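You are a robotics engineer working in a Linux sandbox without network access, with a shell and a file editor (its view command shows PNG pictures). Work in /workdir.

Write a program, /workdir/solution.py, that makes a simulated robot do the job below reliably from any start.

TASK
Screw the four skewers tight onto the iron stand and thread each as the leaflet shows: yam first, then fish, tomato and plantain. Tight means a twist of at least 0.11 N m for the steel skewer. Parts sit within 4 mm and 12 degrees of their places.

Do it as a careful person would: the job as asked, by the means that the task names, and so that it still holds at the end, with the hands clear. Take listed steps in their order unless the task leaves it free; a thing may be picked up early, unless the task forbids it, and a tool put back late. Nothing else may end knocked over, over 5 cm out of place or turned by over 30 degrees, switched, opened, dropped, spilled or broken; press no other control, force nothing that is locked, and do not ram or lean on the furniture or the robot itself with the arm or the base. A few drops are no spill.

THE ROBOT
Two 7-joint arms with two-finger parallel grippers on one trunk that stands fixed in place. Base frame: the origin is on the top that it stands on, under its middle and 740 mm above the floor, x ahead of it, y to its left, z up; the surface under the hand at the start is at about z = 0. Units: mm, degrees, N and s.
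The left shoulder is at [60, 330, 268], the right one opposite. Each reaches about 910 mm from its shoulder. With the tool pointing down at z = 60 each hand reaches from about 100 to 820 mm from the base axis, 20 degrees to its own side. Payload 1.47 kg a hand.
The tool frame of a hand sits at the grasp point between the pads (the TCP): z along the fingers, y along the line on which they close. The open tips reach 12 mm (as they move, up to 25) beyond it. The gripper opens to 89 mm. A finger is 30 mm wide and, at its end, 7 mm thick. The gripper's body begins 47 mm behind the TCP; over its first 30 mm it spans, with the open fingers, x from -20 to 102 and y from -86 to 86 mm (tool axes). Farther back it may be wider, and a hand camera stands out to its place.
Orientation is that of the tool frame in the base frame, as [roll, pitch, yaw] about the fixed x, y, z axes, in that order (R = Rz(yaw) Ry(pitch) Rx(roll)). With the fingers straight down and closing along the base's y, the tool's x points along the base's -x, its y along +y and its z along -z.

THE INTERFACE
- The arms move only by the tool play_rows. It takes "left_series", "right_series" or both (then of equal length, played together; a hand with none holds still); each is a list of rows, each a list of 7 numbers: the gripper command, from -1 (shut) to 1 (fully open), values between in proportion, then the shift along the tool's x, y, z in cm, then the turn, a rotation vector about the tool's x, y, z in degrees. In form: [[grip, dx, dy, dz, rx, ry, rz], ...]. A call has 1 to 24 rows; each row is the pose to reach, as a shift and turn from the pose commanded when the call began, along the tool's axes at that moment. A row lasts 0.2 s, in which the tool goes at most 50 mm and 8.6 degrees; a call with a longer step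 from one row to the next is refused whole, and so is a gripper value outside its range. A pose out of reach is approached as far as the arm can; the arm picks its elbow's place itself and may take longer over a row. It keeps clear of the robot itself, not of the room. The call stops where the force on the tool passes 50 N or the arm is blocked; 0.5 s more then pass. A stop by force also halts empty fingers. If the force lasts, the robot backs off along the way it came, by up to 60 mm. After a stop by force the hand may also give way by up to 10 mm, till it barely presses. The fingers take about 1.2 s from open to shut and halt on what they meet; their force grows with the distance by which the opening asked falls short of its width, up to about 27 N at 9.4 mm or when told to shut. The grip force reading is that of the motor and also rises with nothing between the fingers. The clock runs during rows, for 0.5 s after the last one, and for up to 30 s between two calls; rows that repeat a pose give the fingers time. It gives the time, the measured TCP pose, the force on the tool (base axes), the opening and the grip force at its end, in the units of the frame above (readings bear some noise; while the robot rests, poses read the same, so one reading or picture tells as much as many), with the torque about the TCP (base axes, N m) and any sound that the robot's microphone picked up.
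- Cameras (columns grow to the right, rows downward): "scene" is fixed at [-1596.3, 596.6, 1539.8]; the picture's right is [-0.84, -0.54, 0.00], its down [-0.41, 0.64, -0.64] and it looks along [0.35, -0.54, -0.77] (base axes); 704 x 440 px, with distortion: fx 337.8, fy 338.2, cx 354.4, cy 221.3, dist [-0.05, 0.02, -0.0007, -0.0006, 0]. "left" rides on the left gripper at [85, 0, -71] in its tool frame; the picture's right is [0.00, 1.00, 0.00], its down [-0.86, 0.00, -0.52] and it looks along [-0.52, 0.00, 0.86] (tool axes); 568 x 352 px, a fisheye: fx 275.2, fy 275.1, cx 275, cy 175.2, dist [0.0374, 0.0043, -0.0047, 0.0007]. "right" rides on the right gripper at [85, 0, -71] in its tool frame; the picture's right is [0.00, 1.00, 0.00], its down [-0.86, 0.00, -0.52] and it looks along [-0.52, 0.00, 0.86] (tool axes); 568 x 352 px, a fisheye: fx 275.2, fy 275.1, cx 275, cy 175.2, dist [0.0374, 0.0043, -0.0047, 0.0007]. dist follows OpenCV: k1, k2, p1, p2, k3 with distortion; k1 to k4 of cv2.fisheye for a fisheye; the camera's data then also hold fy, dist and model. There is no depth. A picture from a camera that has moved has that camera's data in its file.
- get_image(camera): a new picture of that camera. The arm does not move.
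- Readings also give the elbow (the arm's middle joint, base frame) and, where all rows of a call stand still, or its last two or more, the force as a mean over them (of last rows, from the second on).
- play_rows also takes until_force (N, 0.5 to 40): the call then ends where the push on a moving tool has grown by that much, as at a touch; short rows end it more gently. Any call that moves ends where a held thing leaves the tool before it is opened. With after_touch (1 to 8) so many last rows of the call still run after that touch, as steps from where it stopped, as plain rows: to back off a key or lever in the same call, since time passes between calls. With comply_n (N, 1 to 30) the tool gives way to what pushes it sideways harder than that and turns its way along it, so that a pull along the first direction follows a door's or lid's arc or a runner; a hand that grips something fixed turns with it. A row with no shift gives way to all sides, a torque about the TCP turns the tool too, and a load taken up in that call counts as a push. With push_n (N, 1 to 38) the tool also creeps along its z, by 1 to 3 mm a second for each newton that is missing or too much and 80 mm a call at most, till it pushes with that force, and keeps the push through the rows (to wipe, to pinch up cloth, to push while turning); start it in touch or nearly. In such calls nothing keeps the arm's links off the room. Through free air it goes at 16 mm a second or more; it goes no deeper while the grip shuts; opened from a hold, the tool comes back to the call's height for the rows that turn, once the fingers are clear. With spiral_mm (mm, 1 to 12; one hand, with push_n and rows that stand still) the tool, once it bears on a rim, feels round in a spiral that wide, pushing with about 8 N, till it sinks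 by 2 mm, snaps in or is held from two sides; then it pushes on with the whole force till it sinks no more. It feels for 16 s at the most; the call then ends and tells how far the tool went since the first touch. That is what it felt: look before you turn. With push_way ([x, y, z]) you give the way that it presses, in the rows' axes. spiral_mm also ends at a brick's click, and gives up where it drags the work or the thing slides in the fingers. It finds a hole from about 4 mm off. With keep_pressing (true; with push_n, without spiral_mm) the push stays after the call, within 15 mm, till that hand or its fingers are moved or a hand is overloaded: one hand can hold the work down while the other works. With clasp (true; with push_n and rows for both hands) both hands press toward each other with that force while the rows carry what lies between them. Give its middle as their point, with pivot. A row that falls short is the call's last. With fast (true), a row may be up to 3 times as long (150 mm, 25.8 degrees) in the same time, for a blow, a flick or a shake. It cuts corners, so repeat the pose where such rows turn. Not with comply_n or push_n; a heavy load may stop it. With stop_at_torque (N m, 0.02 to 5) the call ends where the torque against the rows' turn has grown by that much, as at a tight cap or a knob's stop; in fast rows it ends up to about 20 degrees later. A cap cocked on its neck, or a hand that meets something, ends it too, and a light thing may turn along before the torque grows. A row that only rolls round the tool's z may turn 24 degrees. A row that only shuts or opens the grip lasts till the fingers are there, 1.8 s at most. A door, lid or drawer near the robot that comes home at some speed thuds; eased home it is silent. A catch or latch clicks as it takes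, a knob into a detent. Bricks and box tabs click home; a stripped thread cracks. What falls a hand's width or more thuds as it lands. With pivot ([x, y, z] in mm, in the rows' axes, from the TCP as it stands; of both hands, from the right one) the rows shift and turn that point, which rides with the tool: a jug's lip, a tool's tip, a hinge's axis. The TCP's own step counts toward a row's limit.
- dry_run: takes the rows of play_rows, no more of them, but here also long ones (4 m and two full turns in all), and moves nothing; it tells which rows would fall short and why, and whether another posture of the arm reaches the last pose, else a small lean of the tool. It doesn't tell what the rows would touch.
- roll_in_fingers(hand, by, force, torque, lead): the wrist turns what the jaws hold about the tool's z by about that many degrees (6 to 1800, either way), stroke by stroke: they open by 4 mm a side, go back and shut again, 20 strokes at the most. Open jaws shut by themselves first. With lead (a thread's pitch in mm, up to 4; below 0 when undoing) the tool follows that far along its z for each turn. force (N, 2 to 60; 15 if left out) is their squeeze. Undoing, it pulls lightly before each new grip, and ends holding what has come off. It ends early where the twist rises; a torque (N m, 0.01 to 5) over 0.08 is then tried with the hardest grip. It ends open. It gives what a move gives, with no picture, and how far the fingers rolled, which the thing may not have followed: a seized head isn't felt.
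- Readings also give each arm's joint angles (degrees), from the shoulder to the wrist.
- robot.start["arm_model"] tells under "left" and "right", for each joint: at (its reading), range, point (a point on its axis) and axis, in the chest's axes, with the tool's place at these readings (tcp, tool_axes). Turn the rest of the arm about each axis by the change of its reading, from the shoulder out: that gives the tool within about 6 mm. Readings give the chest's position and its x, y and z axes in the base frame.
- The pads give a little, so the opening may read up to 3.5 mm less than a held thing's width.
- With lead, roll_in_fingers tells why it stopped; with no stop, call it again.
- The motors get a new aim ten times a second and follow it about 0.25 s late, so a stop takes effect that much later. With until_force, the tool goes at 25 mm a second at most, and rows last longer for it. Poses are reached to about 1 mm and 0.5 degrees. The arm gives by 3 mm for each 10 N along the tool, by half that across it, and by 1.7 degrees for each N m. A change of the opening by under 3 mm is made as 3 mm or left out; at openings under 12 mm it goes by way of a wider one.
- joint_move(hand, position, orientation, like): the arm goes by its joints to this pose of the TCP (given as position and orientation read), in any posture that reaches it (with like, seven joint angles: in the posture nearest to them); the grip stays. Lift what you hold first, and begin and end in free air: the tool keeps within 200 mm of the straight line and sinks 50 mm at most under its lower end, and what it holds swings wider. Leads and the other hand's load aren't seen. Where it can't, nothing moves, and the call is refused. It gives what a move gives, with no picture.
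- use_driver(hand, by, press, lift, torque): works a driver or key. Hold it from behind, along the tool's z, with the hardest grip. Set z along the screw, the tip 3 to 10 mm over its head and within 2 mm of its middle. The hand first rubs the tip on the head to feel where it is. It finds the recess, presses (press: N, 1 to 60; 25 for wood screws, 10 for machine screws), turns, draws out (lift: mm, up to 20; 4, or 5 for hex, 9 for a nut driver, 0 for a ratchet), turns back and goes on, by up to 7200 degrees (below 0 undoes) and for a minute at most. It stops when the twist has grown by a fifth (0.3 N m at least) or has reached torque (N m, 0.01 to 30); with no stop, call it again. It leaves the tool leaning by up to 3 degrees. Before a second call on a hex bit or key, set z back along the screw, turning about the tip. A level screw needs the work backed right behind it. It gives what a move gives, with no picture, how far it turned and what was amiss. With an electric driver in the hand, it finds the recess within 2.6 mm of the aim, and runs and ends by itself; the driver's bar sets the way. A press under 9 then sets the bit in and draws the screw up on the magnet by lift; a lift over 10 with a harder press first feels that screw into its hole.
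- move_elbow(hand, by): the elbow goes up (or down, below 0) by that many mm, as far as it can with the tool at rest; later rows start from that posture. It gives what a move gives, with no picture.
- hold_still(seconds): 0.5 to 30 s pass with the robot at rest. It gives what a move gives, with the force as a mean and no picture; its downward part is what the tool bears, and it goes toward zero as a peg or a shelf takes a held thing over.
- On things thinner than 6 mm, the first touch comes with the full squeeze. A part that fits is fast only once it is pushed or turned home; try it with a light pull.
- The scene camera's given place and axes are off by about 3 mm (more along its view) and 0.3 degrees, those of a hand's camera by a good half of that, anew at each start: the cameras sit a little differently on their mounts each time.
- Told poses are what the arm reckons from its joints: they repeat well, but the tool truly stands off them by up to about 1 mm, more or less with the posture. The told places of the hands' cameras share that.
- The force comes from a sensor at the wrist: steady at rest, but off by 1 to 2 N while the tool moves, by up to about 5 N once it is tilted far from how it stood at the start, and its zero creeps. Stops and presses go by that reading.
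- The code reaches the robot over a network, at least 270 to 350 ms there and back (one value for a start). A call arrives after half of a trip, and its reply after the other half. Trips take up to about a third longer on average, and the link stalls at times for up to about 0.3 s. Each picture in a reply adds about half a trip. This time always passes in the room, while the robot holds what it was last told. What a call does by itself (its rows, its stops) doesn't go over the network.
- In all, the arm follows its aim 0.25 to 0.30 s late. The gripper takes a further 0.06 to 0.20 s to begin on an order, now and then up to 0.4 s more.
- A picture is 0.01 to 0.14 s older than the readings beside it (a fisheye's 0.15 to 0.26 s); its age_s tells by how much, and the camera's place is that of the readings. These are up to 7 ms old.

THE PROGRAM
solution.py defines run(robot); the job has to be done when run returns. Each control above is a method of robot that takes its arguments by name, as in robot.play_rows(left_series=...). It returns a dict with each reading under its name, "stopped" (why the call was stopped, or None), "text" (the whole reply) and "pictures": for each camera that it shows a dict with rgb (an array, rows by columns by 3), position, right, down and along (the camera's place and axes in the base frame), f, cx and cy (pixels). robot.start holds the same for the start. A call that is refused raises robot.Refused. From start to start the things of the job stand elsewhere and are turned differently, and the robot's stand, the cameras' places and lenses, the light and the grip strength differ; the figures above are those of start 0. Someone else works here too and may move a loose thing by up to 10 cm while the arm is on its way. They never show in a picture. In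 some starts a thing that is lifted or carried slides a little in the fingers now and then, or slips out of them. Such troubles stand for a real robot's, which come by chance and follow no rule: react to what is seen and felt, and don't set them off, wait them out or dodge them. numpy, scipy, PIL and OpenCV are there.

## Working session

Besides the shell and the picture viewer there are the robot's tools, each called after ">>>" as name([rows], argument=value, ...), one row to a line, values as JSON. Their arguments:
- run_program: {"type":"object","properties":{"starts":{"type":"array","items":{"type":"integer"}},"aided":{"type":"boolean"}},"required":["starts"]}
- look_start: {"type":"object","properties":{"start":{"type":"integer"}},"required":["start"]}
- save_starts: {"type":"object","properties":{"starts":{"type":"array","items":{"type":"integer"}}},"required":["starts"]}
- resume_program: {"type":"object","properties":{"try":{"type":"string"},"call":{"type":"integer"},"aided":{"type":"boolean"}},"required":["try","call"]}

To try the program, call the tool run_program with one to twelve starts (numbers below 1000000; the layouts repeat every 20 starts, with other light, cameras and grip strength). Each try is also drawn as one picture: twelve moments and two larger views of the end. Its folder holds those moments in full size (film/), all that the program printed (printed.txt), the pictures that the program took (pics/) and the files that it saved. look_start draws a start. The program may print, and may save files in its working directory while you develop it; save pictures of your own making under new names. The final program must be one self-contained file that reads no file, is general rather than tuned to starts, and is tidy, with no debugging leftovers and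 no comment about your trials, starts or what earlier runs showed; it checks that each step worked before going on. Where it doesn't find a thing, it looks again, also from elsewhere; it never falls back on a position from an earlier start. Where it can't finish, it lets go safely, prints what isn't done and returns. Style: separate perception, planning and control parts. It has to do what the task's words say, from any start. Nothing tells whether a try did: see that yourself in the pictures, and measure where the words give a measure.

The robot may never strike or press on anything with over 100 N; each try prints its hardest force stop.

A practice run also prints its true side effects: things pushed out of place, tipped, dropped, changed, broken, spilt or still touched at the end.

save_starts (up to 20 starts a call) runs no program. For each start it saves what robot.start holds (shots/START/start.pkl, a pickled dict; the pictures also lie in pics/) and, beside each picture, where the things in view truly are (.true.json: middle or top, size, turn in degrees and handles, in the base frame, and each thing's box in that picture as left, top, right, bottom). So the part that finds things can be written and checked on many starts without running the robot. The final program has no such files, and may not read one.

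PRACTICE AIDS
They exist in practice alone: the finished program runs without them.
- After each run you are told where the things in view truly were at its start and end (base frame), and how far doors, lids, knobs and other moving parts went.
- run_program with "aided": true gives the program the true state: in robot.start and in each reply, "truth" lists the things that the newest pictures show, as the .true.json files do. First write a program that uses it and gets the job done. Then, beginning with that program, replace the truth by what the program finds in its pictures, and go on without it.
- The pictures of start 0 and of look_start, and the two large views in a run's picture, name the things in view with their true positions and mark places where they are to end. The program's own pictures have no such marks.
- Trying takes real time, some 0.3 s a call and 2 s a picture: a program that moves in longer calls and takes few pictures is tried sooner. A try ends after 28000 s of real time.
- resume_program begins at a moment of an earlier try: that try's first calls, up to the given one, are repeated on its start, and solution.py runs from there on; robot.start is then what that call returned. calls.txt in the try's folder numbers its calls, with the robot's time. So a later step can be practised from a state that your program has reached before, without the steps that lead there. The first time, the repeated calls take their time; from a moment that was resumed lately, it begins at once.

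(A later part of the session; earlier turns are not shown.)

```bash
cd /workdir; cat src/p6_job.py
```

```text
# ======================================================================================
# The job
# ======================================================================================

TRIES, SPIN_STROKES = 5, 6
TIGHT, SURELY_TIGHT = 0.11, 0.18
ENGAGED = BOSS_TOP + 5.5
LOWEST_OVER_SKEWER = MOUNTED_TIP - 43.0
# The room under the hand for a carried skewer, even one that has slid down to the ends of the pads.
DANGLE = SKEWER_LENGTH + PAD_CORNER[2] + 6

SURVEY_HEIGHT = 240.0
SURVEY_PLACES = {"left": [(330, 160), (330, 30)], "right": [(330, -390), (330, -270), (330, -110)]}
SECOND_SURVEY_PLACES = {"left": [(450, 310), (270, 250), (270, 120), (270, -10), (360, 60)],
                        "right": [(300, -480), (280, -350), (280, -220), (360, -300)]}
FALLEN_SURVEY_POSES = [Pose(np.array([x, y, SURVEY_HEIGHT]), yaw) for x, y, yaw in (
    (380, 30, 90), (330, 20, 180), (330, 160, 180), (380, 180, 90), (480, 300, 120))]
PARKING = {"left": Pose(np.array([330.0, 350.0, 260.0]), 90.0), "right": Pose(np.array([330.0, -520.0, 260.0]), -90.0)}


def ground_in_sight(view):
    """The middle of the ground that a camera sees past the fingers."""
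    return view.from_tool(np.array([-20.0, 0.0, 0.0]))[:2]


def kind_of(thing):
    return getattr(thing, "food", Skewer)


def merged(things):
    """One of each thing that several views show: of the kind that most of them tell, the one seen best."""
    things, kept = sorted(things, key=lambda thing: -thing.quality), []
    while things:
        same = [thing for thing in things if apart(thing.place, things[0].place) < 16]
        kinds = [kind_of(thing) for thing in same]
        kept.append(max(same, key=lambda thing: kinds.count(kind_of(thing))))
        things = [thing for thing in things if thing not in same]
    return kept


def nearest(things, place, within):
    return min((thing for thing in things if apart(thing.place, place) < within),
               key=lambda thing: apart(thing.place, place), default=None)


class Job:
    def __init__(self, robot):
        self.hands = {side: Hand(robot, side) for side in SHOULDERS}
        self.stands = {}
        self.loose = []
        self.pale = {}
        self.trays = {}
        self.stacks = [None] * 4
        self.twists = [0.0] * 4
        self.refused = []
        self.not_confirmed = []
        self.taken_at = {}
        self.free_places = []
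        self.upset = False

    # ---- what is known -----------------------------------------------------------------

    def stack_tops(self):
        return [None if stack is None else BOSS_TOP + FOOT_HEIGHT + sum(food.height for food in stack)
                for stack in self.stacks]

    def posts(self, hand, but=None):
        return posts_of_stand(self.stands[hand.side], self.stack_tops()) + [
            post for thing in self.loose if thing is not but for post in posts_of(thing)]

    def all_of(self, kind):
        return [thing for thing in self.loose if kind_of(thing) is kind]

    def side_of(self, place):
        return "left" if place[1] > self.stands["right"].centre[1] else "right"

    def use(self, side):
        """The hand of this side, with the other one out of its way."""
        self.park(self.hands[OTHER_SIDE[side]])
        self.hands[side].untangle()
        return self.hands[side]

    def park(self, hand):
        if apart(hand.aim.position, PARKING[hand.side].position) > 5:
            hand.travel(PARKING[hand.side], height=SURVEY_HEIGHT)

    # ---- looking -----------------------------------------------------------------------

    def survey_views(self, hand, again=False):
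        places, yaw = (SECOND_SURVEY_PLACES, 0.0) if again else (SURVEY_PLACES, USUAL_YAW[hand.side])
        poses = [Pose(at(place, SURVEY_HEIGHT), reachable_yaw(hand.side, place, yaw)) for place in places[hand.side]]
        return [hand.look_from(pose, opening=FULL_OPENING) for pose in poses]

    def things_in(self, view, near, reach, side):
        found = find_pieces(view, near, reach, self.pale[side])
        if None in self.stacks:
            found += find_standing_skewers(view, steel_on_tray(view), near, reach)
            if apart(near, STANDING_PLACE) < reach:
                found += find_standing_skewers(view, steel_on_wood(view), STANDING_PLACE, 25)
        centre = self.stands[side].centre
        return [on_its_floor(view, thing, self.trays.get(self.side_of(thing.place)))
                for thing in found if apart(thing.place, centre) > RIM_RADIUS + 5]

    def take_stock(self, side, views):
        """Replace what is known of the loose things on one side of the stand by what these views show."""
        found = merged(thing for view in views for thing in self.things_in(view, ground_in_sight(view), 220, side))
        self.loose = [thing for thing in self.loose if self.side_of(thing.place) != side]
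        self.loose += [thing for thing in found if self.side_of(thing.place) == side and not self.is_mirage(thing)]

    def is_mirage(self, thing):
        """Whether closer looks have twice failed to show such a thing at this place."""
        return sum(kind_of(other) is kind_of(thing) and apart(other.place, thing.place) < 6
                   for other in self.not_confirmed) >= 2

    def survey(self, side, again=False):
        hand = self.use(side)
        self.take_stock(side, self.survey_views(hand) + (self.survey_views(hand, True) if again else []))

    def find_stand(self, hand, views):
        for again in (False, True):
            views = self.survey_views(hand, True) if again else views
            for view in reversed(views):
                centre = locate_stand(view, ground_in_sight(view), 180.0)
                if centre is not None:
                    return centre
        raise Setback("the stand is nowhere to be seen")

    def calibrate(self, hand, near):
        """Measure the camera's seat on the hand, and the stand as this hand reckons it."""
        usual = USUAL_YAW[hand.side]
        for low in (130.0, 150.0, 170.0):
            stations = ((low + 90, usual), (low, 1.94 * usual), (low, usual), (low, 0.0))
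            views = [hand.look_from(Pose(at(near, z), yaw), height=z) for z, yaw in stations]
            fit = fit_camera_mount(views, near)
            if fit is not None:
                hand.mount.error, centre = fit
                self.stands[hand.side] = Stand(centre, stand_yaw(views, centre, 0.0, 45.0, self.stack_tops())[0])
                return
            near = self.find_stand(hand, views)
        raise Setback(f"the {hand.side} camera shows no clear rim of the stand")

    def first_look(self):
        for hand in self.hands.values():
            hand.untangle()
        views, centre = {}, None
        for side in ("right", "left"):
            hand = self.use(side)
            views[side] = self.survey_views(hand)
            centre = self.find_stand(hand, views[side]) if centre is None else centre
            self.calibrate(hand, centre)
            for view in views[side]:
                view.correct(hand.mount.error)

        def pinkness(side):
            self.pale[side] = YAM
            self.take_stock(side, views[side])
            return np.median([piece.pinkness for piece in self.all_of(YAM) if self.side_of(piece.place) == side] or [0])

        self.pale[max(views, key=pinkness)] = FISH
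        for side in views:
            self.take_stock(side, views[side])
        if any(len(self.all_of(kind)) != 4 for kind in (Skewer, *LAYERS)):
            for side in views:
                self.survey(side, again=True)
        for side in views:
            places = [thing.place for thing in self.loose if self.side_of(thing.place) == side]
            self.trays[side] = cv2.convexHull(np.float32(places)) if places else None

    def sight_stand(self, hand, height=TRAVEL_HEIGHT):
        """Measure the stand afresh from over its middle, following it if it has moved, and see which studs are bare."""
        stand = self.stands[hand.side]
        for attempt in range(4):
            above = at(stand.centre, height + 20 * attempt)
            views = [hand.look_from(Pose(above, share * USUAL_YAW[hand.side]), height=height) for share in (0.2, 1.0)]
            centres = [centre for centre in (locate_stand(view, stand.centre, 130.0) for view in views)
                       if centre is not None]
            if not centres:
                continue
            moved, stand.centre = apart(np.mean(centres, 0), stand.centre), np.mean(centres, 0)
            if moved < 10 and len(centres) == 2:
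                for index in range(4):
                    if self.twists[index] < TIGHT and not self.stacks[index]:
                        self.stacks[index] = [] if bears_skewer(views, stand, index) else None
                stand.yaw = stand_yaw(views, stand.centre, stand.yaw, 44.0, self.stack_tops())[0]
                return
        raise Setback("the stand doesn't show clearly")

    def stand_is_in_place(self, hand, view):
        stand = self.stands[hand.side]
        centre = locate_stand(view, stand.centre)
        return centre is not None and apart(centre, stand.centre) < 2.0

    def confirm(self, hand, thing):
        """Look at a thing from above it. Tells whether it is still there; if not, the side is surveyed again."""
        found = self.things_in(hand.look(), thing.place, 90, hand.side)
        self.loose += [other for other in found if nearest(self.loose, other.place, 16) is None]
        match = nearest([other for other in found if kind_of(other) is kind_of(thing)], thing.place, 6)
        if match is None:
            print("A part is no longer where it was seen; looking for it again.")
            self.not_confirmed.append(thing)
            self.survey(hand.side)
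            return False
        vars(thing).update(vars(match))
        return True

    # ---- a skewer that has fallen over --------------------------------------------------

    def fallen_in(self, view, near, reach):
        """The fallen skewers that a view shows round the tray, or where they are stood up."""
        def possible(place):
            if apart(place, self.stands["left"].centre) < RIM_RADIUS or nearest(self.loose, place, 20):
                return False
            return beyond(self.trays["left"], place) < 60 or apart(place, (LAYING_PLACE + STANDING_PLACE) / 2) < 90

        return [fallen for fallen in find_fallen_skewers(view, near, reach) if possible(fallen.place)]

    def sight_fallen(self, hand, guess):
        """Look closely along a skewer that is thought to lie there; gives it, or None."""
        pose = Pose(at(guess.place, 165.0), yaws_along(hand.side, guess)[0])
        found = self.fallen_in(hand.look_from(pose, opening=FULL_OPENING), guess.place, 30)
        return next((fallen for fallen in merged(found) if fallen.quality > 0.6), None)

    def find_fallen(self, hand):
        views = [hand.look_from(pose, opening=FULL_OPENING) for pose in FALLEN_SURVEY_POSES]
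        found = [fallen for view in views for fallen in self.fallen_in(view, ground_in_sight(view), 200)]
        for guess in merged(found)[:4]:
            fallen = self.sight_fallen(hand, guess)
            if fallen is not None and fallen_grips(hand.side, fallen, self.posts(hand)):
                return fallen
        self.not_confirmed.clear()
        raise Setback("no loose skewer is in sight with room for the fingers round it")

    def close_on_fallen(self, hand, pose, opening):
        """Feel down round a fallen skewer and grip it. Tells whether the hand got low enough and holds it."""
        hand.travel(pose.shifted(45.0 * UP), opening=opening)
        hand.move(pose, pace=4, touch=3.0)
        if hand.position[2] > pose.position[2] + 11:
            return False
        hand.shift(1.2 * UP)
        hand.set_opening(0.0)
        self.taken_at[hand.side] = hand.aim
        return hand.holds()

    def lay_ready(self, hand, fallen):
        """Carry a fallen skewer to the laying place; gives it as it then lies."""
        for grip in fallen_grips(hand.side, fallen, self.posts(hand)):
            if self.close_on_fallen(hand, grip.pose, grip.opening):
                goal = laying_pose(hand.side, fallen, grip.pose)
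                hand.travel(goal.shifted(30.0 * UP))
                self.set_down(hand, goal)
                laid = self.sight_fallen(hand, Fallen(LAYING_PLACE, LAYING_YAW, 0.0))
                if laid is None:
                    raise Setback("the fallen skewer doesn't show where it was laid")
                return laid
            hand.set_opening(grip.opening)
        raise Setback("the fingers find no hold on the fallen skewer")

    def raise_fallen(self, hand):
        """Take a fallen skewer with the hand leaning one way and stand it up with the hand leaning the other."""
        fallen = self.find_fallen(hand)
        print("A skewer has fallen over; standing it up again.")
        if apart(fallen.place, LAYING_PLACE) > 25 or abs(wrap(fallen.yaw - LAYING_YAW)) > 30:
            fallen = self.lay_ready(hand, fallen)
        if not self.close_on_fallen(hand, raising_pose(fallen), ROD_OPENING):
            raise Setback("the fingers missed the fallen skewer's rod")
        underside = at(fallen.place - FOOT_HEIGHT / 2 * heading(fallen.yaw), FOOT_RADIUS + 1.5)
        foot = hand.axes.T @ (underside - hand.position)
        goal = pose_putting(foot, at(STANDING_PLACE, 0.0), LAYING_YAW, RAISING_LEAN - 90 - LYING_SLOPE)
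        hand.shift(60.0 * UP)
        hand.move(goal.shifted(30.0 * UP), settle=True)
        self.set_down(hand, goal.shifted(-5.0 * UP))
        hand.untangle()
        self.loose.append(Skewer(STANDING_PLACE, 0.0, floor=0.0))

    # ---- skewers -----------------------------------------------------------------------

    def take_skewer(self, hand):
        """Grip the skewer nearest to the stand by its rod. Gives the tool offset of its foot's underside."""
        for _ in range(2 * TRIES):
            if not self.all_of(Skewer):
                self.survey(hand.side, again=True)
            if not self.all_of(Skewer):
                self.raise_fallen(hand)
            skewer = nearest(self.all_of(Skewer), self.stands[hand.side].centre, np.inf)
            pose = rod_grip_pose(hand.side, skewer, self.posts(hand, but=skewer))
            hand.travel(pose.at_height(175.0), opening=ROD_OPENING)
            if self.confirm(hand, skewer):
                return self.grip_rod(hand, skewer)
        raise Setback("no skewer stays where it was seen")

    def grip_rod(self, hand, skewer):
        hand.move(Pose(at(skewer.place, 165.0), hand.aim.yaw))
        if not hand.to_height(skewer.floor + ROD_GRIP_HEIGHT, pace=5, touch=4.0):
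            raise Setback("the fingers met something on their way down to a skewer")
        hand.trim(np.zeros(3), skewer.place, 0.7)
        hand.set_opening(0.0)
        view = hand.look()
        if not hand.holds():
            self.not_confirmed.append(skewer)
            raise Setback("the fingers missed the skewer")
< truncated lines 301-359 >
...+ 3)
        free = hand.force
        hand.roll(middle_yaw(hand.side, stud) + 130 - hand.aim.yaw, np.zeros(3))
        for stroke in range(SPIN_STROKES):
            hand.set_opening(0.0)
            if not hand.holds():
                raise Setback("the skewer isn't between the fingers")
            push = hand.force - free
            hand.roll(-260.0, np.zeros(3))
            push = np.clip(push + hand.force - free, -8, 8)
            hand.set_opening(16.0)
            back = 260.0 if stroke < SPIN_STROKES - 1 else USUAL_YAW[hand.side] - hand.aim.yaw
            hand.roll(back, at(0.15 * push, -0.5))

    def turn_foot(self, hand, stud, steps):
        """One tightening stroke with a fresh grip on the foot; gives the greatest twist that it met."""
        start = hand.twist_about(stud)
        hand.set_opening(0.0)
        if hand.gap < 2 * FOOT_RADIUS - 5:
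            raise Setback("the fingers missed the skewer's foot")
        twists = []
        for step in steps:
            turned = pose_putting(PAD_CORNER, hand.aim.point(PAD_CORNER), hand.aim.yaw - step, FOOT_LEAN)
            hand.move(turned, turn_pace=2.5)
            twists.append(hand.twist_about(stud))
        hand.set_opening(FOOT_OPENING)
        zeros = start + (hand.twist_about(stud) - start) * np.cumsum(steps) / sum(steps)
        return float(np.max(twists - zeros))

    def tighten(self, hand, index):
        """The rod is too thin to carry the twist, so the leaning hand takes the foot. Gives the twist reached."""
        stud = self.stands[hand.side].stud(index)
        others = [post for post in self.posts(hand)[1:] if apart(post, stud) > 5]
        yaw = foot_grip_yaw(stud, others)
        hand.rise(185.0)
        hand.lift_elbow()
        hand.opening = FOOT_OPENING
        hand.move(foot_grip_pose(stud, yaw, 165.0))
        hand.move(foot_grip_pose(stud, yaw, 45.0), pace=20)
        twists = []
        try:
            for grip in range(8):
                loose = max(twists, default=0.0) < 0.06 and grip != 1
                # The pads bite better at some angles on the knurled foot, so each grip starts at another.
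                start = foot_grip_pose(stud, yaw if loose else yaw - 8 * (-grip % 3))
                if not hand.move(start, pace=5, touch=None if grip else 6.0):
                    raise Setback("the hand met something on its way to the skewer's foot")
                hand.trim(PAD_CORNER, stud, 0.8)
                twists.append(self.turn_foot(hand, stud, [FOOT_STROKE] if loose else [4.0] * 3))
                if grip and max(twists[1:]) >= SURELY_TIGHT or grip == 3 and max(twists) < 0.06:
                    break
        finally:
            hand.set_opening(FOOT_OPENING)
            hand.shift(150.0 * UP)
            hand.move(Pose(at(stud, 200.0), USUAL_YAW[hand.side]))
        return max(twists)

    def mount(self, index):
        hand = self.use("left")
        self.sight_stand(hand)
        if self.stacks[index] is None:
            self.seat_skewer(hand, index, self.take_skewer(hand))
            self.stacks[index] = []
        self.spin_down(hand, index)
        self.twists[index] = self.tighten(hand, index)
        if self.twists[index] < TIGHT:
            raise Setback(f"the skewer takes only {self.twists[index]:.2f} N m")

    # ---- food --------------------------------------------------------------------------

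    def best_grip(self, hand, pieces):
        for brush in (0.0, BRUSH):
            grips = [grip for piece in pieces
                     for grip in piece_grips(hand.side, piece, self.posts(hand, but=piece), brush)
                     if not any(grip.pose.is_like(pose) for pose in self.refused)]
            if grips:
                return max(grips, key=lambda grip: grip.merit)
        return None

    def crowding(self, food):
        """The other pieces that lie close to a piece of this food."""
        return [thing for thing in self.loose if kind_of(thing) not in (Skewer, food)
                and nearest(self.all_of(food), thing.place, FINGER_ROOM)]

    def approach_piece(self, food):
        """Bring a hand over the piece of this food that is best to take, or else over one that is in its way."""
        for _ in range(2 * TRIES):
            if not self.all_of(food):
                for side in SHOULDERS:
                    self.survey(side, again=True)
            if not self.all_of(food):
                self.not_confirmed.clear()
                raise Setback(f"no loose {food.name} is in sight")
            hand = self.use(self.side_of(self.all_of(food)[0].place))
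            grip = self.best_grip(hand, self.all_of(food)) or self.best_grip(hand, self.crowding(food))
            if grip is None:
                break
            hand.travel(grip.pose.shifted(64.0 * UP), opening=grip.opening)
            if self.confirm(hand, grip.thing):
                closer = self.best_grip(hand, [grip.thing])
                if closer and abs(closer.pose.yaw - grip.pose.yaw) < 20 and closer.pose.lean == grip.pose.lean:
                    return hand, closer
        raise Setback(f"the hand finds no way to take a piece of {food.name}")

    def close_gently(self, hand, food):
        """Close in steps till the pads press with a few newtons, which leaves no dent. Fish is wider one way."""
        for short in ([-3.2] if food is FISH else []) + [0.0, 0.7, 1.5]:
            if hand.opening - (food.gentle_opening - short) < 3:
                hand.set_opening(food.width + 4)
            hand.set_opening(food.gentle_opening - short)
            if hand.squeeze > 3.0:
                return
        raise Setback(f"the fingers closed on no {food.name}")

    def grip_piece(self, hand, grip):
        """Go down round a piece and close the fingers on it."""
        piece, low = grip.thing, grip.pose.position[2]
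        hand.opening = grip.opening
        self.refused.append(grip.pose)
        hand.move(grip.pose.shifted(32.0 * UP), settle=True)
        hand.trim(PAD_MIDDLE, piece.place, 1.0)
        if not hand.to_height(low, pace=5, touch=4.0):
            if hand.position[2] > low + 8:
                raise Setback(f"the fingers met something on their way down to the {piece.food.name}")
            hand.shift(1.5 * UP)
        self.refused.pop()
        self.close_gently(hand, piece.food)
        self.loose.remove(piece)
        self.taken_at[hand.side] = hand.aim

    def hole_in_hand(self, hand, piece):
        """The tool offset of the middle of a gripped piece's top."""
        view, top = hand.look(), piece.floor + piece.food.height
        expected = view.from_tool(view.to_tool(at(piece.place, top)) * [1, 0, 1])
        hole, quality = fit_hole(view, expected, top)
        if quality < 0.55:
            raise Setback(f"the hole of the gripped {piece.food.name} doesn't show")
        place = (hole + piece.place) / 2 if apart(hole, expected) < 2 else hole
        return view.to_tool(at(place, top)) * [1, 0, 1]

    def set_down(self, hand, pose):
        """Lower what the hand holds till it stands or the hand is at this pose, and let go."""
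        hand.move(pose.shifted(-1.0 * UP), pace=4, touch=3.0)
        hand.set_opening(hand.gap + 14)
        del self.taken_at[hand.side]
        hand.rise()

    def move_aside(self, hand, grip):
        """Move a piece that is in the way, or that only a leaning hand can take, to a place where another one lay."""
        piece = grip.thing
        places = [place for place in self.free_places if nearest(self.loose, place, FINGER_ROOM) is None
                  and self.side_of(place) == hand.side and apart(place, SHOULDERS[hand.side]) > 225]
        if not places:
            raise Setback(f"there is no free place for the {piece.food.name}")
        place = min(places, key=lambda place: apart(place, piece.place))
        self.grip_piece(hand, grip)
        goal = hand.aim.shifted(at(place - piece.place, TRAY_FLOOR - piece.floor))
        hand.travel(goal.shifted(40.0 * UP), height=goal.position[2] + 40)
        self.set_down(hand, goal)
        self.loose.append(replace(piece, place=place, floor=TRAY_FLOOR))

    def take_piece(self, food):
        """Grip a piece of this food with an upright hand; gives the hand and the tool offset of the piece's top."""
        for _ in range(TRIES):
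            hand, grip = self.approach_piece(food)
            if grip.pose.lean or grip.thing.food is not food:
                self.move_aside(hand, grip)
                continue
            self.grip_piece(hand, grip)
            if grip.thing.floor == TRAY_FLOOR:
                self.free_places.append(grip.thing.place)
            return hand, self.hole_in_hand(hand, grip.thing)
        raise Setback(f"no piece of {food.name} comes free")

    def lower_over_tip(self, hand, underside, release):
        """Lower a held piece round the rod. Tells whether the tip went into its hole."""
        free = hand.force
        for _ in range(6):
            if hand.to_height(release, pace=5, touch=2.5):
                return True
            push, depth = hand.force - free, MOUNTED_TIP - hand.point(underside)[2]
            if push[2] > 1.5 and not 7 < depth < 18:
                break
            hand.shift(at(np.clip(0.4 * push[:2], -1, 1), 0.0))
        return depth >= 18

    def carry_to_skewer(self, hand, index, food, hole):
        """Bring a held piece over a skewer; gives the tool offset of the piece's underside."""
        stand = self.stands[hand.side]
        yaw = threading_yaw(hand.side, stand, index, hand.aim.yaw)
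        view = hand.look_from(pose_putting(hole, at(stand.stud(index), 0.0), yaw).at_height(TRAVEL_HEIGHT))
        if not hand.holds():
            raise Setback(f"the {food.name} slipped out of the fingers")
        slide, quality = slide_of_held(view, hole)
        if not self.stand_is_in_place(hand, view):
            self.sight_stand(hand)
            yaw = threading_yaw(hand.side, stand, index, yaw)
            hand.travel(pose_putting(hole, at(stand.stud(index), 0.0), yaw).at_height(TRAVEL_HEIGHT))
        return hole + [0, 0, food.height + (np.clip(slide, 0, 16) if quality > 0.5 else 0)]

    def slip_on(self, hand, index, food, underside):
        """Lower a held piece round the rod as far as the hand can follow."""
        stand, yaw = self.stands[hand.side], hand.aim.yaw
        release = max(LOWEST_OVER_SKEWER, self.stack_tops()[index] + 1.5 + underside[2])
        for nudge in NUDGES:
            place = stand.stud(index) + 2.5 * nudge
            hand.move(pose_putting(underside, at(place, MOUNTED_TIP + 8), yaw), pace=15, settle=True)
            hand.trim(underside, place, 0.7)
            if self.lower_over_tip(hand, underside, release):
                return
            hand.rise(MOUNTED_TIP + 8 + underside[2])
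        raise Setback(f"the {food.name} doesn't go over the skewer's tip")

    def sits_on_skewer(self, hand, index, food):
        stud, top = self.stands[hand.side].stud(index), self.stack_tops()[index] + food.height
        poses = hand.aim.at_height(TRAVEL_HEIGHT), Pose(at(stud, TRAVEL_HEIGHT), 0.2 * USUAL_YAW[hand.side])
        return any(shows_on_skewer(hand.look_from(pose), food, stud, top) > 0.62 for pose in poses)

    def thread(self, index, food):
        hand, hole = self.take_piece(food)
        underside = self.carry_to_skewer(hand, index, food, hole)
        try:
            self.slip_on(hand, index, food, underside)
        except Setback:
            if hand.holds():  # A piece that has slipped out over the tip may still have gone down the rod.
                raise
        if food.square:
            hand.set_opening(hand.gap + 3)  # It slides down between the pads, which keep it from spinning.
        hand.set_opening(food.width + 9)
        del self.taken_at[hand.side]
        if not self.sits_on_skewer(hand, index, food):
            raise Setback(f"the {food.name} doesn't show on its skewer")
        self.stacks[index].append(food)

    # ---- the whole ---------------------------------------------------------------------

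    def free_hands(self):
        """Put what a hand still holds back where it was taken, open the fingers and lift the hands."""
        for hand in self.hands.values():
            if hand.position[2] > TRAVEL_HEIGHT - 20:
                hand.untangle()
            pose = self.taken_at.get(hand.side)
            if pose is not None and hand.holds():
                hand.travel(pose.shifted(60.0 * UP), height=MOUNTED_TIP + DANGLE)
                self.set_down(hand, pose)
            self.taken_at.pop(hand.side, None)
            if hand.aim.position[2] < TRAVEL_HEIGHT:
                hand.set_opening(max(hand.opening, hand.gap + 10 * hand.holds()))
                hand.rise()

    def persist(self, step, *arguments):
        """Try a step till it works, looking round afresh after each setback. Tells whether it worked."""
        for _ in range(TRIES):
            try:
                if self.upset:
                    self.free_hands()
                    for side in self.pale:
                        self.survey(side)
                self.upset = False
                step(*arguments)
                return True
            except Setback as setback:
                print(f"Setback: {setback}.")
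                self.upset = True
        return False

    def thread_layer(self, food):
        below = list(LAYERS[:LAYERS.index(food)])
        side = self.side_of(self.all_of(food)[0].place) if self.all_of(food) else "left"
        self.persist(lambda: self.sight_stand(self.use(side)))
        for index in MOUNTING_ORDER:
            if self.stacks[index] == below:
                self.persist(self.thread, index, food)

    def work(self):
        if not self.persist(self.first_look):
            return
        for index in MOUNTING_ORDER:
            self.persist(self.mount, index)
        for food in LAYERS:
            self.thread_layer(food)

    def leave(self):
        self.free_hands()
        for hand in self.hands.values():
            self.park(hand)

    def undone(self):
        for number, index in enumerate(MOUNTING_ORDER, 1):
            stack = self.stacks[index]
            if stack is None:
                yield f"skewer {number} is not on the stand and bears no food"
                continue
            if self.twists[index] < TIGHT:
                yield f"skewer {number} is not tight"
            if len(stack) < len(LAYERS):
                yield f"skewer {number} lacks " + ", ".join(food.name for food in LAYERS[len(stack):])


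def run(robot):
    job = Job(robot)
    for part in (job.work, job.leave):
        try:
            part()
        except (Setback, robot.Refused) as trouble:
            print(f"Stopped: {trouble}.")
    undone = list(job.undone())
    twists = ", ".join(f"{job.twists[index]:.2f}" for index in MOUNTING_ORDER)
    print("Not done: " + "; ".join(undone) + "." if undone else f"Done. The skewers took {twists} N m.")
```

```bash
cd /workdir; sed -n 296,362p src/p6_job.py; cat src/p0_head.py; cat dev/harness.py
```

```text
        hand.set_opening(0.0)
        view = hand.look()
        if not hand.holds():
            self.not_confirmed.append(skewer)
            raise Setback("the fingers missed the skewer")
        self.loose.remove(skewer)
        self.taken_at[hand.side] = hand.aim
        foot_top = skewer.floor + FOOT_HEIGHT
        centre, quality = fit_disc(view, steel_on_tray(view), skewer.place, foot_top, FOOT_RADIUS, 0.25)
        place = (centre + skewer.place) / 2 if quality > 0.5 else skewer.place
        return view.to_tool(at(place, skewer.floor)) * [1, 0, 1]

    def feel_down(self, hand, foot, place):
        """Lower a held skewer at a place till it goes no farther; gives the height of its foot there."""
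        hand.rise(STUD_TOP + 11 + foot[2], pace=3)
        if not hand.move(pose_putting(foot, at(place, STUD_TOP + 10), hand.aim.yaw), pace=5, touch=4.0, settle=True):
            return hand.point(foot)[2]
        hand.trim(foot, place)
        for _ in range(3):
            before = hand.point(foot)[2]
            hand.to_height(BOSS_TOP - 2 + foot[2], pace=2, touch=2.5)
            if hand.point(foot)[2] < ENGAGED or hand.point(foot)[2] > before - 0.7:
                break
        if not hand.holds():
            raise Setback("the skewer slipped out of the fingers")
        if hand.point(foot)[2] < BOSS_TOP - 1:
            raise Setback("there is no stud under the skewer's foot")
        return hand.point(foot)[2]

    def seat_skewer(self, hand, index, foot):
        """Carry a held skewer to a stud and set its foot over the thread."""
        stand = self.stands[hand.side]

        def over_stud():
            return pose_putting(foot, at(stand.stud(index), 0.0), USUAL_YAW[hand.side]).at_height(STUD_TOP + DANGLE)

        in_the_way = clear_height(hand.position, stand.stud(index), self.posts(hand), 20.0)
        view = hand.look_from(over_stud(), height=max(in_the_way, STUD_TOP) + DANGLE)
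        if not hand.holds():
            raise Setback("the skewer slipped out of the fingers")
        if not self.stand_is_in_place(hand, view):
            self.sight_stand(hand, MOUNTED_TIP + DANGLE)
            hand.travel(over_stud(), height=MOUNTED_TIP + DANGLE)
        stud = stand.stud(index)
        lowest = self.feel_down(hand, foot, stud)
        if lowest < ENGAGED:
            return
        # Well off the stud's middle the foot rests on its top, which shows how far the rod has slid in the fingers.
        foot = foot + [0, 0, lowest - ENGAGED]
        foot = foot + [0, 0, self.feel_down(hand, foot, stud + (6.0, 0.0)) - STUD_TOP]
        if not any(self.feel_down(hand, foot, stud + 1.2 * nudge) < ENGAGED for nudge in NUDGES):
            raise Setback("the skewer's foot doesn't go over the stud")

    def spin_down(self, hand, index):
        """Run a seated skewer down its thread by the rod, yielding to its side forces between the strokes."""
        stud = self.stands[hand.side].stud(index)
        if hand.holds():
            stud = (stud + hand.position[:2]) / 2
            hand.set_opening(16.0)
            del self.taken_at[hand.side]
        else:
            hand.travel(Pose(at(stud, 175.0), USUAL_YAW[hand.side]), opening=16.0)
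        if not hand.move(Pose(at(stud, MOUNTED_TIP - 31), USUAL_YAW[hand.side]), pace=5, touch=4.0):
            hand.to_height(max(hand.aim.position[2], MOUNTED_TIP - 31) + 3)
        free = hand.force
        hand.roll(middle_yaw(hand.side, stud) + 130 - hand.aim.yaw, np.zeros(3))
        for stroke in range(SPIN_STROKES):
"""Screws four skewers onto the iron stand and threads yam, fish, tomato and plantain on each.

Units are mm, degrees, N and N m; places are in the robot's base frame unless said otherwise.
"""
from contextlib import suppress
from dataclasses import dataclass, field, replace
from functools import lru_cache

import cv2
import numpy as np
from scipy import ndimage, optimize
from scipy.spatial.transform import Rotation

# ======================================================================================
# The things of the job
# ======================================================================================

TRAY_FLOOR, TRAY_MARGIN = 4.0, 30.0

RIM_RADIUS, RIM_HEIGHT = 92.0, 18.0
STUD_CIRCLE, STUD_TOP, BOSS_TOP = 55.0, 26.0, 16.0

SKEWER_LENGTH, ROD_RADIUS = 124.0, 2.5
FOOT_RADIUS, FOOT_HEIGHT = 11.0, 16.0
HOLE_RADIUS = 3.75
MOUNTED_TIP = BOSS_TOP + SKEWER_LENGTH


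@dataclass(frozen=True)
class Food:
    name: str
    width: float
    height: float
    square: bool
    gentle_opening: float


YAM = Food("yam", 31.0, 22.0, True, 28.2)
FISH = Food("fish", 29.0, 21.0, True, 26.7)
TOMATO = Food("tomato", 29.0, 25.0, False, 26.3)
PLANTAIN = Food("plantain", 33.0, 20.0, False, 30.0)
LAYERS = (YAM, FISH, TOMATO, PLANTAIN)

# ======================================================================================
# Geometry
# ======================================================================================

UP = np.array([0.0, 0.0, 1.0])
NUDGES = np.array([(0, 0), (1, 0), (-1, 0), (0, 1), (0, -1), (1, 1), (-1, -1), (1, -1), (-1, 1),
                   (2, 0), (-2, 0), (0, 2), (0, -2)], float)


def turn(axis, degrees):
    return Rotation.from_euler(axis, degrees, degrees=True).as_matrix()


def hand_axes(yaw, lean=0.0):
    """Tool axes with the fingers down. A positive lean lifts the camera's side of the hand."""
    return turn("z", yaw) @ turn("y", lean) @ np.diag([-1.0, 1.0, -1.0])


def at(xy, z):
    return np.array([xy[0], xy[1], z], float)


def heading(degrees):
    radians = np.radians(degrees)
    return np.stack([np.cos(radians), np.sin(radians)], -1)


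def bearing(vector):
    return float(np.degrees(np.arctan2(vector[1], vector[0])))


def wrap(degrees, period=360.0):
    return (degrees + period / 2) % period - period / 2


def apart(a, b):
    return float(np.hypot(a[0] - b[0], a[1] - b[1]))


def lifted(xy, z):
    """Points of any shape (..., 2) put at the height z."""
    xy = np.asarray(xy, float)
    return np.concatenate([xy, np.broadcast_to(z, xy.shape[:-1])[..., None]], -1)


def hand_boxes(gap):
    """The hand as boxes (low corner, high corner) in its tool frame; the first four are the fingers."""
    inner, outer, knuckle = gap / 2, gap / 2 + 12, 57 + gap / 3
    boxes = [((-15, inner, -22), (15, outer, 25)), ((-15, -outer, -22), (15, -inner, 25)),
             ((-19, inner, -60), (19, knuckle, -22)), ((-19, -knuckle, -60), (19, -inner, -22)),
             ((-20, -52, -130), (33, 52, -47)), ((-55, -30, -118), (-20, 30, -82)),
             ((33, -25, -98), (112, 25, -62))]
    return np.array(boxes, float)




# ---------------- development harness (never in the final program) ----------------
import json as _json, time as _time, traceback as _tb, builtins as _b
_LOG = open('log.txt', 'w'); _META = []; _S = {'truth': None, 't': 0, 'n': 0, 'ctx': []}
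np.set_printoptions(suppress=True, precision=1, linewidth=200)
def _log(*a): _b.print('%6.1f #%d' % (_S['t'], _S['n']), *a, file=_LOG, flush=True)
def print(*a): _log('PRINT', *a); _b.print(*a)
class _Robot:
    def __init__(s, r): s.r = r; s.start = r.start; s.Refused = r.Refused; _S['truth'] = r.start.get('truth')
    def __getattr__(s, n):
        f = getattr(s.r, n)
        def call(**k):
            _S['n'] += 1
            r = f(**k); _S['t'] = r.get('t', _S['t']); _S['truth'] = r.get('truth', _S['truth'])
            if n in ('move_elbow', 'joint_move'): _log(n, k['hand'], np.round(r[k['hand'] + '_joint angles']), r[k['hand'] + '_position'])
            if r.get('stopped') and 'as much' not in r['stopped']: _log('STOP', r['stopped'][:120])
            for l in r['text'].split('\n'):
                if 'heard' in l or 'out of reach' in l or 'fall short' in l: _log('TEXT', l[:200])
            return r
        return call
def _short(x):
    if isinstance(x, Hand): return x.side
    if isinstance(x, Food): return x.name
    if isinstance(x, Grip): return 'Grip(%s %s lean %d open %d)' % (_short(x.thing), round(x.pose.yaw), x.pose.lean, x.opening)
    if isinstance(x, Piece): return '%s@%s/%.0f q%.2f' % (x.food.name, x.place, x.yaw, x.quality) + ('' if x.floor == 4 else ' floor %.1f' % x.floor)
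    if isinstance(x, Fallen): return 'fallen@%s/%.0f q%.2f' % (x.place, x.yaw, x.quality)
    if isinstance(x, Skewer): return 'sk@%s q%.2f' % (x.place, x.quality)
    if isinstance(x, Pose): return 'Pose(%s %.0f %.0f)' % (x.position, x.yaw, x.lean)
    if isinstance(x, View): return 'view'
    if isinstance(x, (tuple, list)): return '(' + ', '.join(_short(y) for y in x) + ')'
    if isinstance(x, float): return '%.2f' % x
    return str(x)
def _trace(owner, name, after=None, quiet=False):
    f = getattr(owner, name) if isinstance(owner, type) else owner[name]
    def g(*a, **k):
        _S['ctx'].append(name)
        try: r = f(*a, **k)
        finally: _S['ctx'].pop()
        if not quiet: _log(name, _short(a[1:]), '->', _short(r), after(*a) if after else '')
        return r
    setattr(owner, name, g) if isinstance(owner, type) else owner.__setitem__(name, g)
def _true(n): return [t for t in _S['truth'] or [] if n in t['name']]
def _stand(job, hand, *a):
    s = job.stands[hand.side]; t = _true('stand')
    return '%s %.2f' % (s.centre, s.yaw) + (' err %s %.1f' % (s.centre - t[0]['centre'][:2], wrap(s.yaw - t[0]['yaw'], 90)) if t else '') + (' mount %s' % hand.mount.error if a and not np.isscalar(a[0]) else '')
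def _state(job, hand, *a): return 'pos %s F %s gap %.1f sq %.1f q %s' % (hand.position, hand.force, hand.gap, hand.squeeze, hand.joints.round().astype(int))
_look = Hand.look
def _look2(h):
    v = _look(h)
    _META.append(dict(tag=_S['ctx'][-1] if _S['ctx'] else '', side=h.side, p=h.position.tolist(), R=h.axes.tolist(), gap=h.gap, t=_S['t'], n=_S['n'], mount=[h.mount.place.tolist(), h.mount.axes.tolist(), h.mount.error.tolist()], truth=[{k: t.get(k) for k in ('name', 'centre', 'yaw', 'tilt')} for t in _S['truth'] or []]))
    return v
Hand.look = _look2
for _n in ('calibrate', 'sight_stand'): _trace(Job, _n, _stand)
for _n in ('first_look', 'survey'): _trace(Job, _n, lambda j, *a: '%d: %s' % (len(j.loose), _short(sorted(j.loose, key=_short))))
for _n in ('turn_foot', 'grip_rod', 'feel_down', 'spin_down', 'grip_piece', 'hole_in_hand', 'lower_over_tip', 'set_down'): _trace(Job, _n, _state)
for _n in ('tighten', 'confirm', 'stand_is_in_place', 'sits_on_skewer', 'move_aside'): _trace(Job, _n)
for _n in ('survey_views', 'seat_skewer', 'carry_to_skewer'): _trace(Job, _n, quiet=True)
for _n in ('slide_of_held', 'shows_on_skewer'): _trace(globals(), _n)
_run = run
def run(robot):
    try: _run(_Robot(robot))
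    except Exception: _log(_tb.format_exc()); raise
    finally: _json.dump(_META, open('meta.json', 'w')); _log('END cpu %.0f' % _time.process_time())
for _n in ('find_fallen', 'sight_fallen', 'lay_ready'): _trace(Job, _n)
_trace(Job, 'close_on_fallen', _state)
```

```bash
cd /workdir; cat src/p5_hand.py src/p4_plan.py
```

```text
# ======================================================================================
# Control
# ======================================================================================

FULL_OPENING = 89.0
ROWS_A_CALL = 24
EASY_POSTURE = [13, -21, 0, 123, 0, 78, -77]


class Setback(Exception):
    """A step went wrong in a way that another try may mend."""


class Hand:
    """One arm with its gripper and camera. It keeps the commanded pose, to which all rows refer."""

    def __init__(self, robot, side):
        self.robot, self.side = robot, side
        self.read(robot.start)
        self.opening = min(self.gap, FULL_OPENING)
        self.settled = True
        self.adopt_measured()
        picture = robot.start["pictures"][side]
        self.mount = Mount(self.axes.T @ (picture["position"] - self.position), camera_axes(picture) @ self.axes)

    def read(self, reply):
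        def reading(name):
            return np.array(reply[f"{self.side}_{name}"], float)

        self.position, self.axes = reading("position"), turn("xyz", reading("orientation"))
        self.force, self.moment, self.joints = reading("force"), reading("moment"), reading("joint angles")
        self.gap, self.squeeze = float(reading("finger_gap")), float(reading("finger_force"))

    def adopt_measured(self):
        """Take the measured pose for the commanded one, with its yaw counted as the wrist is wound."""
        upright = self.axes @ hand_axes(0.0)
        wound = middle_yaw(self.side, self.position) + np.sign(USUAL_YAW[self.side]) * self.joints[6]
        yaw = wound + wrap(bearing(upright[:2, 1]) - 90 - wound)
        self.aim = Pose(self.position, yaw, bearing([upright[2, 2], -upright[2, 0]]))
        self.aim_axes = self.axes

    def point(self, offset):
        """Where the readings put a point of the tool frame."""
        return self.position + self.axes @ offset

    def presses(self):
        return self.squeeze > 0.9 and self.gap > max(self.opening, 2.5)

    def holds(self):
        """Whether the fingers press on something. A reading that says no is checked by a second one."""
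        if not self.presses():
            self.play([self.aim] * 2)
        return self.presses()

    def is_off_aim(self):
        twist = np.degrees(Rotation.from_matrix(self.aim_axes.T @ self.axes).magnitude())
        return np.linalg.norm(self.position - self.aim.position) > 6 or twist > 4

    def rows(self, poses):
        grip = 2 * self.opening / FULL_OPENING - 1
        rows = [[grip, *self.aim_axes.T @ (pose.position - self.aim.position) / 10,
                 *Rotation.from_matrix(self.aim_axes.T @ pose.axes).as_rotvec(degrees=True)] for pose in poses]
        return {f"{self.side}_series": np.round(rows, 4).tolist()}

    def play(self, poses, touch=None):
        """Play one call of rows. Tells whether they ran to their end or were stopped by the touch asked for."""
        reply = self.robot.play_rows(**self.rows(poses), **({"until_force": touch} if touch else {}))
        self.read(reply)
        stop, last = reply["stopped"], poses[-1]
        self.settled = not stop and len(poses) > 1 and poses[-2] is last
        if stop and "as much as was asked" in stop:
            line = last.position - self.aim.position
            share = (self.position - self.aim.position) @ line / max(line @ line, 1e-6)
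            self.aim = self.aim.towards(last, float(np.clip(share, 0, 1)))
            self.aim_axes = self.aim.axes
            return False
        self.aim, self.aim_axes = last, last.axes
        if stop or "out of reach" in reply["text"]:
            self.adopt_measured()
            raise Setback(f"the {self.side} hand {stop or 'fell short of its pose'}")
        if self.is_off_aim():
            self.rest()
            if self.is_off_aim():
                self.adopt_measured()
                raise Setback(f"the {self.side} hand stands off its pose")
        return True

    def move(self, goal, pace=35.0, turn_pace=8.0, touch=None, settle=False):
        """Go straight to a pose. With touch (N), stop at a push that large. Tells whether the hand got there."""
        start = self.aim
        count = int(max(np.linalg.norm(goal.position - start.position) / pace,
                        np.hypot(goal.yaw - start.yaw, goal.lean - start.lean) / turn_pace)) + 1
        poses = [start.towards(goal, (row + 1) / count) for row in range(count)]
        poses += poses[-1:] * (2 * settle)
        return all(self.play(poses[row:row + ROWS_A_CALL], touch) for row in range(0, len(poses), ROWS_A_CALL))

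    def shift(self, vector, **manner):
        return self.move(self.aim.shifted(vector), **manner)

    def to_height(self, z, **manner):
        return self.move(self.aim.at_height(z), **manner)

    def rise(self, z=TRAVEL_HEIGHT, **manner):
        if self.aim.position[2] < z - 1:
            self.to_height(z, **manner)

    def travel(self, goal, opening=None, height=TRAVEL_HEIGHT):
        """Up, across above the skewers' tips, and down."""
        if apart(goal.position, self.aim.position) > 4 or abs(goal.yaw - self.aim.yaw) > 6:
            self.rise(height)
            self.lift_elbow()
        self.opening = opening or self.opening
        if goal.position[2] < min(height, self.aim.position[2]) - 1:
            self.move(goal.at_height(min(height, self.aim.position[2])))
        self.move(goal, settle=True)

    def roll(self, degrees, shift):
        """Turn the upright hand round its own axis; the yaw grows by these degrees."""
        self.move(Pose(self.aim.position + shift, self.aim.yaw + degrees), turn_pace=23.0)

    def rest(self):
        if not self.settled:
            self.play([self.aim] * 2)

    def set_opening(self, opening):
        self.opening = opening
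        self.play([self.aim])

    def trim(self, offset, place, tolerance=0.5):
        """Bring a point of the tool frame over a place, as closely as the joints allow."""
        for _ in range(3):
            self.rest()
            error = place[:2] - self.point(offset)[:2]
            if np.linalg.norm(error) < tolerance:
                return
            self.shift(at(0.8 * error, 0.0), settle=True)

    def look(self):
        self.rest()
        picture = self.robot.get_image(camera=self.side)["pictures"][self.side]
        return View(picture, self.position, self.gap, self.mount)

    def look_from(self, pose, **way):
        self.travel(pose, **way)
        return self.look()

    def lift_elbow(self):
        """The elbow creeps sideways as the arm works; bring it back up before a joint runs out of range."""
        if abs(self.joints[2]) > 40 and abs(self.joints[1]) > 15:
            self.read(self.robot.move_elbow(hand=self.side, by=200))
            self.settled = False

    def untangle(self):
        """Bring an arm whose shoulder, elbow or wrist has swung over back into the usual posture."""
        if abs(self.joints[1]) > 80 or abs(self.joints[2]) > 90 or abs(self.joints[4]) > 100:
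            with suppress(Setback):
                self.rise(260.0)
            goal = Pose(at((420.0, 0.75 * SHOULDERS[self.side][1]), 320.0), USUAL_YAW[self.side])
            self.read(self.robot.joint_move(hand=self.side, position=goal.position.tolist(),
                                            orientation=[180.0, 0.0, -goal.yaw], like=EASY_POSTURE))
            self.aim, self.aim_axes, self.settled = goal, goal.axes, False

    def twist_about(self, place):
        """The torque on the tool about the upright axis through a place."""
        return self.moment[2] + np.cross(self.position - at(place, 0.0), self.force)[2] / 1000


# ======================================================================================
# Planning
# ======================================================================================

SHOULDERS = {"left": np.array([60.0, 330.0]), "right": np.array([60.0, -330.0])}
USUAL_YAW = {"left": 90.0, "right": -90.0}
OTHER_SIDE = {"left": "right", "right": "left"}

TRAVEL_HEIGHT = 192.0
FINGER_ROOM, BRUSH = 52.0, 3.0
WRIST_BEHIND_TCP, WRIST_RANGE = 247.0, 160.0
PAD_MIDDLE = np.array([0.0, 0.0, 16.0])
PAD_CORNER = np.array([-15.0, 0.0, 25.0])

# The skewers go on from the far side, so that the leaning hand always has a free way to the next foot.
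MOUNTING_ORDER = (2, 3, 1, 0)
FOOT_LEAN, FOOT_YAW, FOOT_STROKE = 45.0, 80.0, 28.0
FOOT_OPENING, FOOT_GRIP_HEIGHT = 36.0, 18.5
ROD_OPENING, ROD_GRIP_HEIGHT = 28.0, 91.0

# A fallen skewer is laid on the bare top before the left shoulder, where the hand has room to lean either way.
LAYING_PLACE, LAYING_YAW, STANDING_PLACE = np.array([520.0, 260.0]), 120.0, np.array([470.0, 335.0])
LYING_SLOPE, RAISING_LEAN, RAISING_HOLD = 5.5, 50.0, 48.0


@dataclass
class Pose:
    position: np.ndarray
    yaw: float
    lean: float = 0.0

    @property
    def axes(self):
        return hand_axes(self.yaw, self.lean)

    def point(self, offset):
        return self.position + self.axes @ offset

    def shifted(self, vector):
        return Pose(self.position + vector, self.yaw, self.lean)

    def at_height(self, z):
        return Pose(at(self.position, z), self.yaw, self.lean)

    def is_like(self, other):
        return apart(self.position, other.position) < 4 and abs(self.yaw - other.yaw) < 40 and self.lean == other.lean

    def towards(self, goal, share):
        return Pose(self.position + share * (goal.position - self.position),
                    self.yaw + share * (goal.yaw - self.yaw), self.lean + share * (goal.lean - self.lean))


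@dataclass
class Grip:
    thing: object
    pose: Pose
    opening: float
    merit: float


def pose_putting(offset, point, yaw, lean=0.0):
    """The pose that puts a point of the tool frame on a place."""
    return Pose(point - hand_axes(yaw, lean) @ offset, yaw, lean)


def middle_yaw(side, place):
    """The yaw at which the wrist stands in the middle of its range over a place."""
    return bearing(place[:2] - SHOULDERS[side]) + 2 * USUAL_YAW[side]


def wrist_yaws(side, place, yaws):
    """Those of the yaws that the wrist can take over a place, counted as its range runs."""
    middle = middle_yaw(side, place)
    return [middle + off for off in wrap(np.asarray(yaws, float) - middle) if abs(off) <= WRIST_RANGE]


def reachable_yaw(side, place, yaw):
    middle = middle_yaw(side, place)
    return float(np.clip(yaw, middle - WRIST_RANGE, middle + WRIST_RANGE))


def wrist_radius(side, pose):
    return apart(pose.point(np.array([0.0, 0.0, -WRIST_BEHIND_TCP])), SHOULDERS[side])


@lru_cache(maxsize=None)
def hand_skin(gap):
    """Points on the outside of the hand, in its tool frame."""
    points = []
    for low, high in hand_boxes(gap):
        lines = [np.linspace(a, b, int((b - a) / 5) + 2) for a, b in zip(low, high)]
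        grid = np.stack(np.meshgrid(*lines), -1).reshape(-1, 3)
        points.append(grid[((grid == low) | (grid == high)).any(1)])
    return np.concatenate(points)


def clearance(pose, gap, posts):
    """The least distance between the hand and posts, each an upright cylinder (x, y, radius, top)."""
    skin = pose.position + hand_skin(gap) @ pose.axes.T
    least = 50.0
    for x, y, radius, top in posts:
        low = skin[skin[:, 2] < top + least]
        if len(low):
            aside, above = np.hypot(low[:, 0] - x, low[:, 1] - y) - radius, low[:, 2] - top
            least = min(least, np.hypot(np.maximum(aside, 0), np.maximum(above, 0)).min())
    return least


def thinned(posts, by):
    return [(x, y, radius - by, top) for x, y, radius, top in posts]


def posts_of(thing):
    if isinstance(thing, Skewer):
        return [(*thing.place, FOOT_RADIUS, thing.floor + FOOT_HEIGHT),
                (*thing.place, ROD_RADIUS, thing.floor + SKEWER_LENGTH)]
    return [(*thing.place, thing.food.width / 2 + 2 * thing.food.square, thing.floor + thing.food.height)]


def posts_of_stand(stand, stack_tops):
    posts = [(*stand.centre, RIM_RADIUS, RIM_HEIGHT)]
    for index, top in enumerate(stack_tops):
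        if top is not None:
            posts += [(*stand.stud(index), ROD_RADIUS, MOUNTED_TIP), (*stand.stud(index), 18.0, top)]
    return posts


def piece_grip_pose(piece, yaw, lean):
    """The pads round a piece, with their lowest corner just over its floor."""
    slope = np.radians(abs(lean))
    height = piece.floor + 2 + 9 * np.cos(slope) + 15 * np.sin(slope)
    return pose_putting(PAD_MIDDLE, at(piece.place, height), yaw, lean)


def piece_grips(side, piece, posts, brush):
    """The ways to take a piece, the fingers brushing its neighbours by so many mm at most.

    The hand leans only for a piece that lies too near its shoulder for an upright hand.
    """
    posts = thinned(posts, brush)
    yaws = piece.yaw + np.arange(0, 360, 90) if piece.food.square else np.arange(0, 360, 15)
    distance = apart(piece.place, SHOULDERS[side])
    grips = []
    for lean in (0.0,) if distance > 235 else (0.0, -12.0, -18.0, -24.0, -30.0):
        for yaw in wrist_yaws(side, piece.place, yaws):
            pose = piece_grip_pose(piece, yaw, lean)
            if wrist_radius(side, pose) < (228 if lean else 205):
                continue
            for slack in (14.0, 9.0):
                room = clearance(pose, piece.food.width + slack, posts)
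                if room > 0.5:
                    merit = (min(room, 5) + slack / 2 - abs(lean) / 2 + min(distance, 235) / 20 + distance / 500
                             - abs(yaw - USUAL_YAW[side] * (2 if lean else 1)) / 90)
                    grips.append(Grip(piece, pose, piece.food.width + slack, merit))
                    break
    return grips


def threading_yaw(side, stand, index, grip_yaw):
    """The yaw that sets a piece square to the stand, and as nearly as may be the way round that it lay."""
    yaws = wrist_yaws(side, stand.stud(index), stand.yaw + np.arange(0, 360, 90))
    return min(yaws, key=lambda yaw: (abs(wrap(yaw - grip_yaw, 180)) > 45, abs(yaw - 0.8 * USUAL_YAW[side])))


def rod_grip_pose(side, skewer, posts):
    """The upright hand round a loose skewer's rod, turned so that it has room."""
    def merit(pose):
        return min(clearance(pose, ROD_OPENING, posts), 8.0) - abs(pose.yaw - USUAL_YAW[side]) / 30

    yaws = wrist_yaws(side, skewer.place, np.arange(0, 360, 15))
    return max((Pose(at(skewer.place, skewer.floor + ROD_GRIP_HEIGHT), yaw) for yaw in yaws), key=merit)


def yaws_along(side, fallen):
    """The yaws that set the pads along a fallen skewer; first the one that keeps the camera off the far side."""
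    return sorted(wrist_yaws(side, fallen.place, [fallen.yaw, fallen.yaw + 180]), key=lambda yaw: -heading(yaw)[0])


def fallen_grips(side, fallen, posts):
    """The ways for the upright hand to take a fallen skewer, the best first: by its foot, or along its rod."""
    grips = []
    for along, opening in ((-4.0, 34.0), (-13.0, 30.0), (32.0, 16.0), (52.0, 16.0), (72.0, 16.0)):
        pose = Pose(at(fallen.place + along * heading(fallen.yaw), PAD_CORNER[2] + 2), yaws_along(side, fallen)[0])
        room = clearance(pose, opening, thinned(posts, BRUSH))
        if room > 0.5:
            grips.append(Grip(fallen, pose, opening, min(room, BRUSH + 2) - abs(along) / 40))
    return sorted(grips, key=lambda grip: -grip.merit)


def laying_pose(side, fallen, pose):
    """The pose that lays a fallen skewer, held from this one, at the laying place."""
    yaw = wrist_yaws(side, LAYING_PLACE, [LAYING_YAW + pose.yaw - fallen.yaw])[0]
    foot = pose.axes.T @ at(fallen.place - pose.position[:2], 0.0)
    return pose_putting(foot, at(LAYING_PLACE, PAD_CORNER[2] + 2), yaw)


def raising_pose(fallen):
    """The hand leans over a lying skewer's tip and holds its rod with the corners of the pads."""
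    hold = at(fallen.place + RAISING_HOLD * heading(fallen.yaw), 0.0)
    return pose_putting(PAD_CORNER, hold, LAYING_YAW + wrap(fallen.yaw - LAYING_YAW), RAISING_LEAN)


def foot_grip_pose(stud, yaw, z=FOOT_GRIP_HEIGHT):
    """The leaning hand passes the rod and reaches the skewer's foot with the corners of its pads."""
    return pose_putting(PAD_CORNER, at(stud, z), yaw, FOOT_LEAN)


def foot_grip_yaw(stud, posts):
    """The yaw at which a tightening stroke begins, so that it has room all the way."""
    def merit(yaw):
        room = min(clearance(foot_grip_pose(stud, yaw - turned), FOOT_OPENING, posts) for turned in (0, FOOT_STROKE))
        return min(room, 12.0) - abs(yaw - FOOT_YAW) / 20

    return max(FOOT_YAW + np.arange(-30.0, 51.0, 5.0), key=merit)


def clear_height(start, end, posts, margin):
    """The top of the highest post within a margin of the way between two places."""
    way = np.linspace(start[:2], end[:2], 60)
    return max([top for x, y, radius, top in posts if np.hypot(*(way - (x, y)).T).min() < radius + margin], default=0.0)
```

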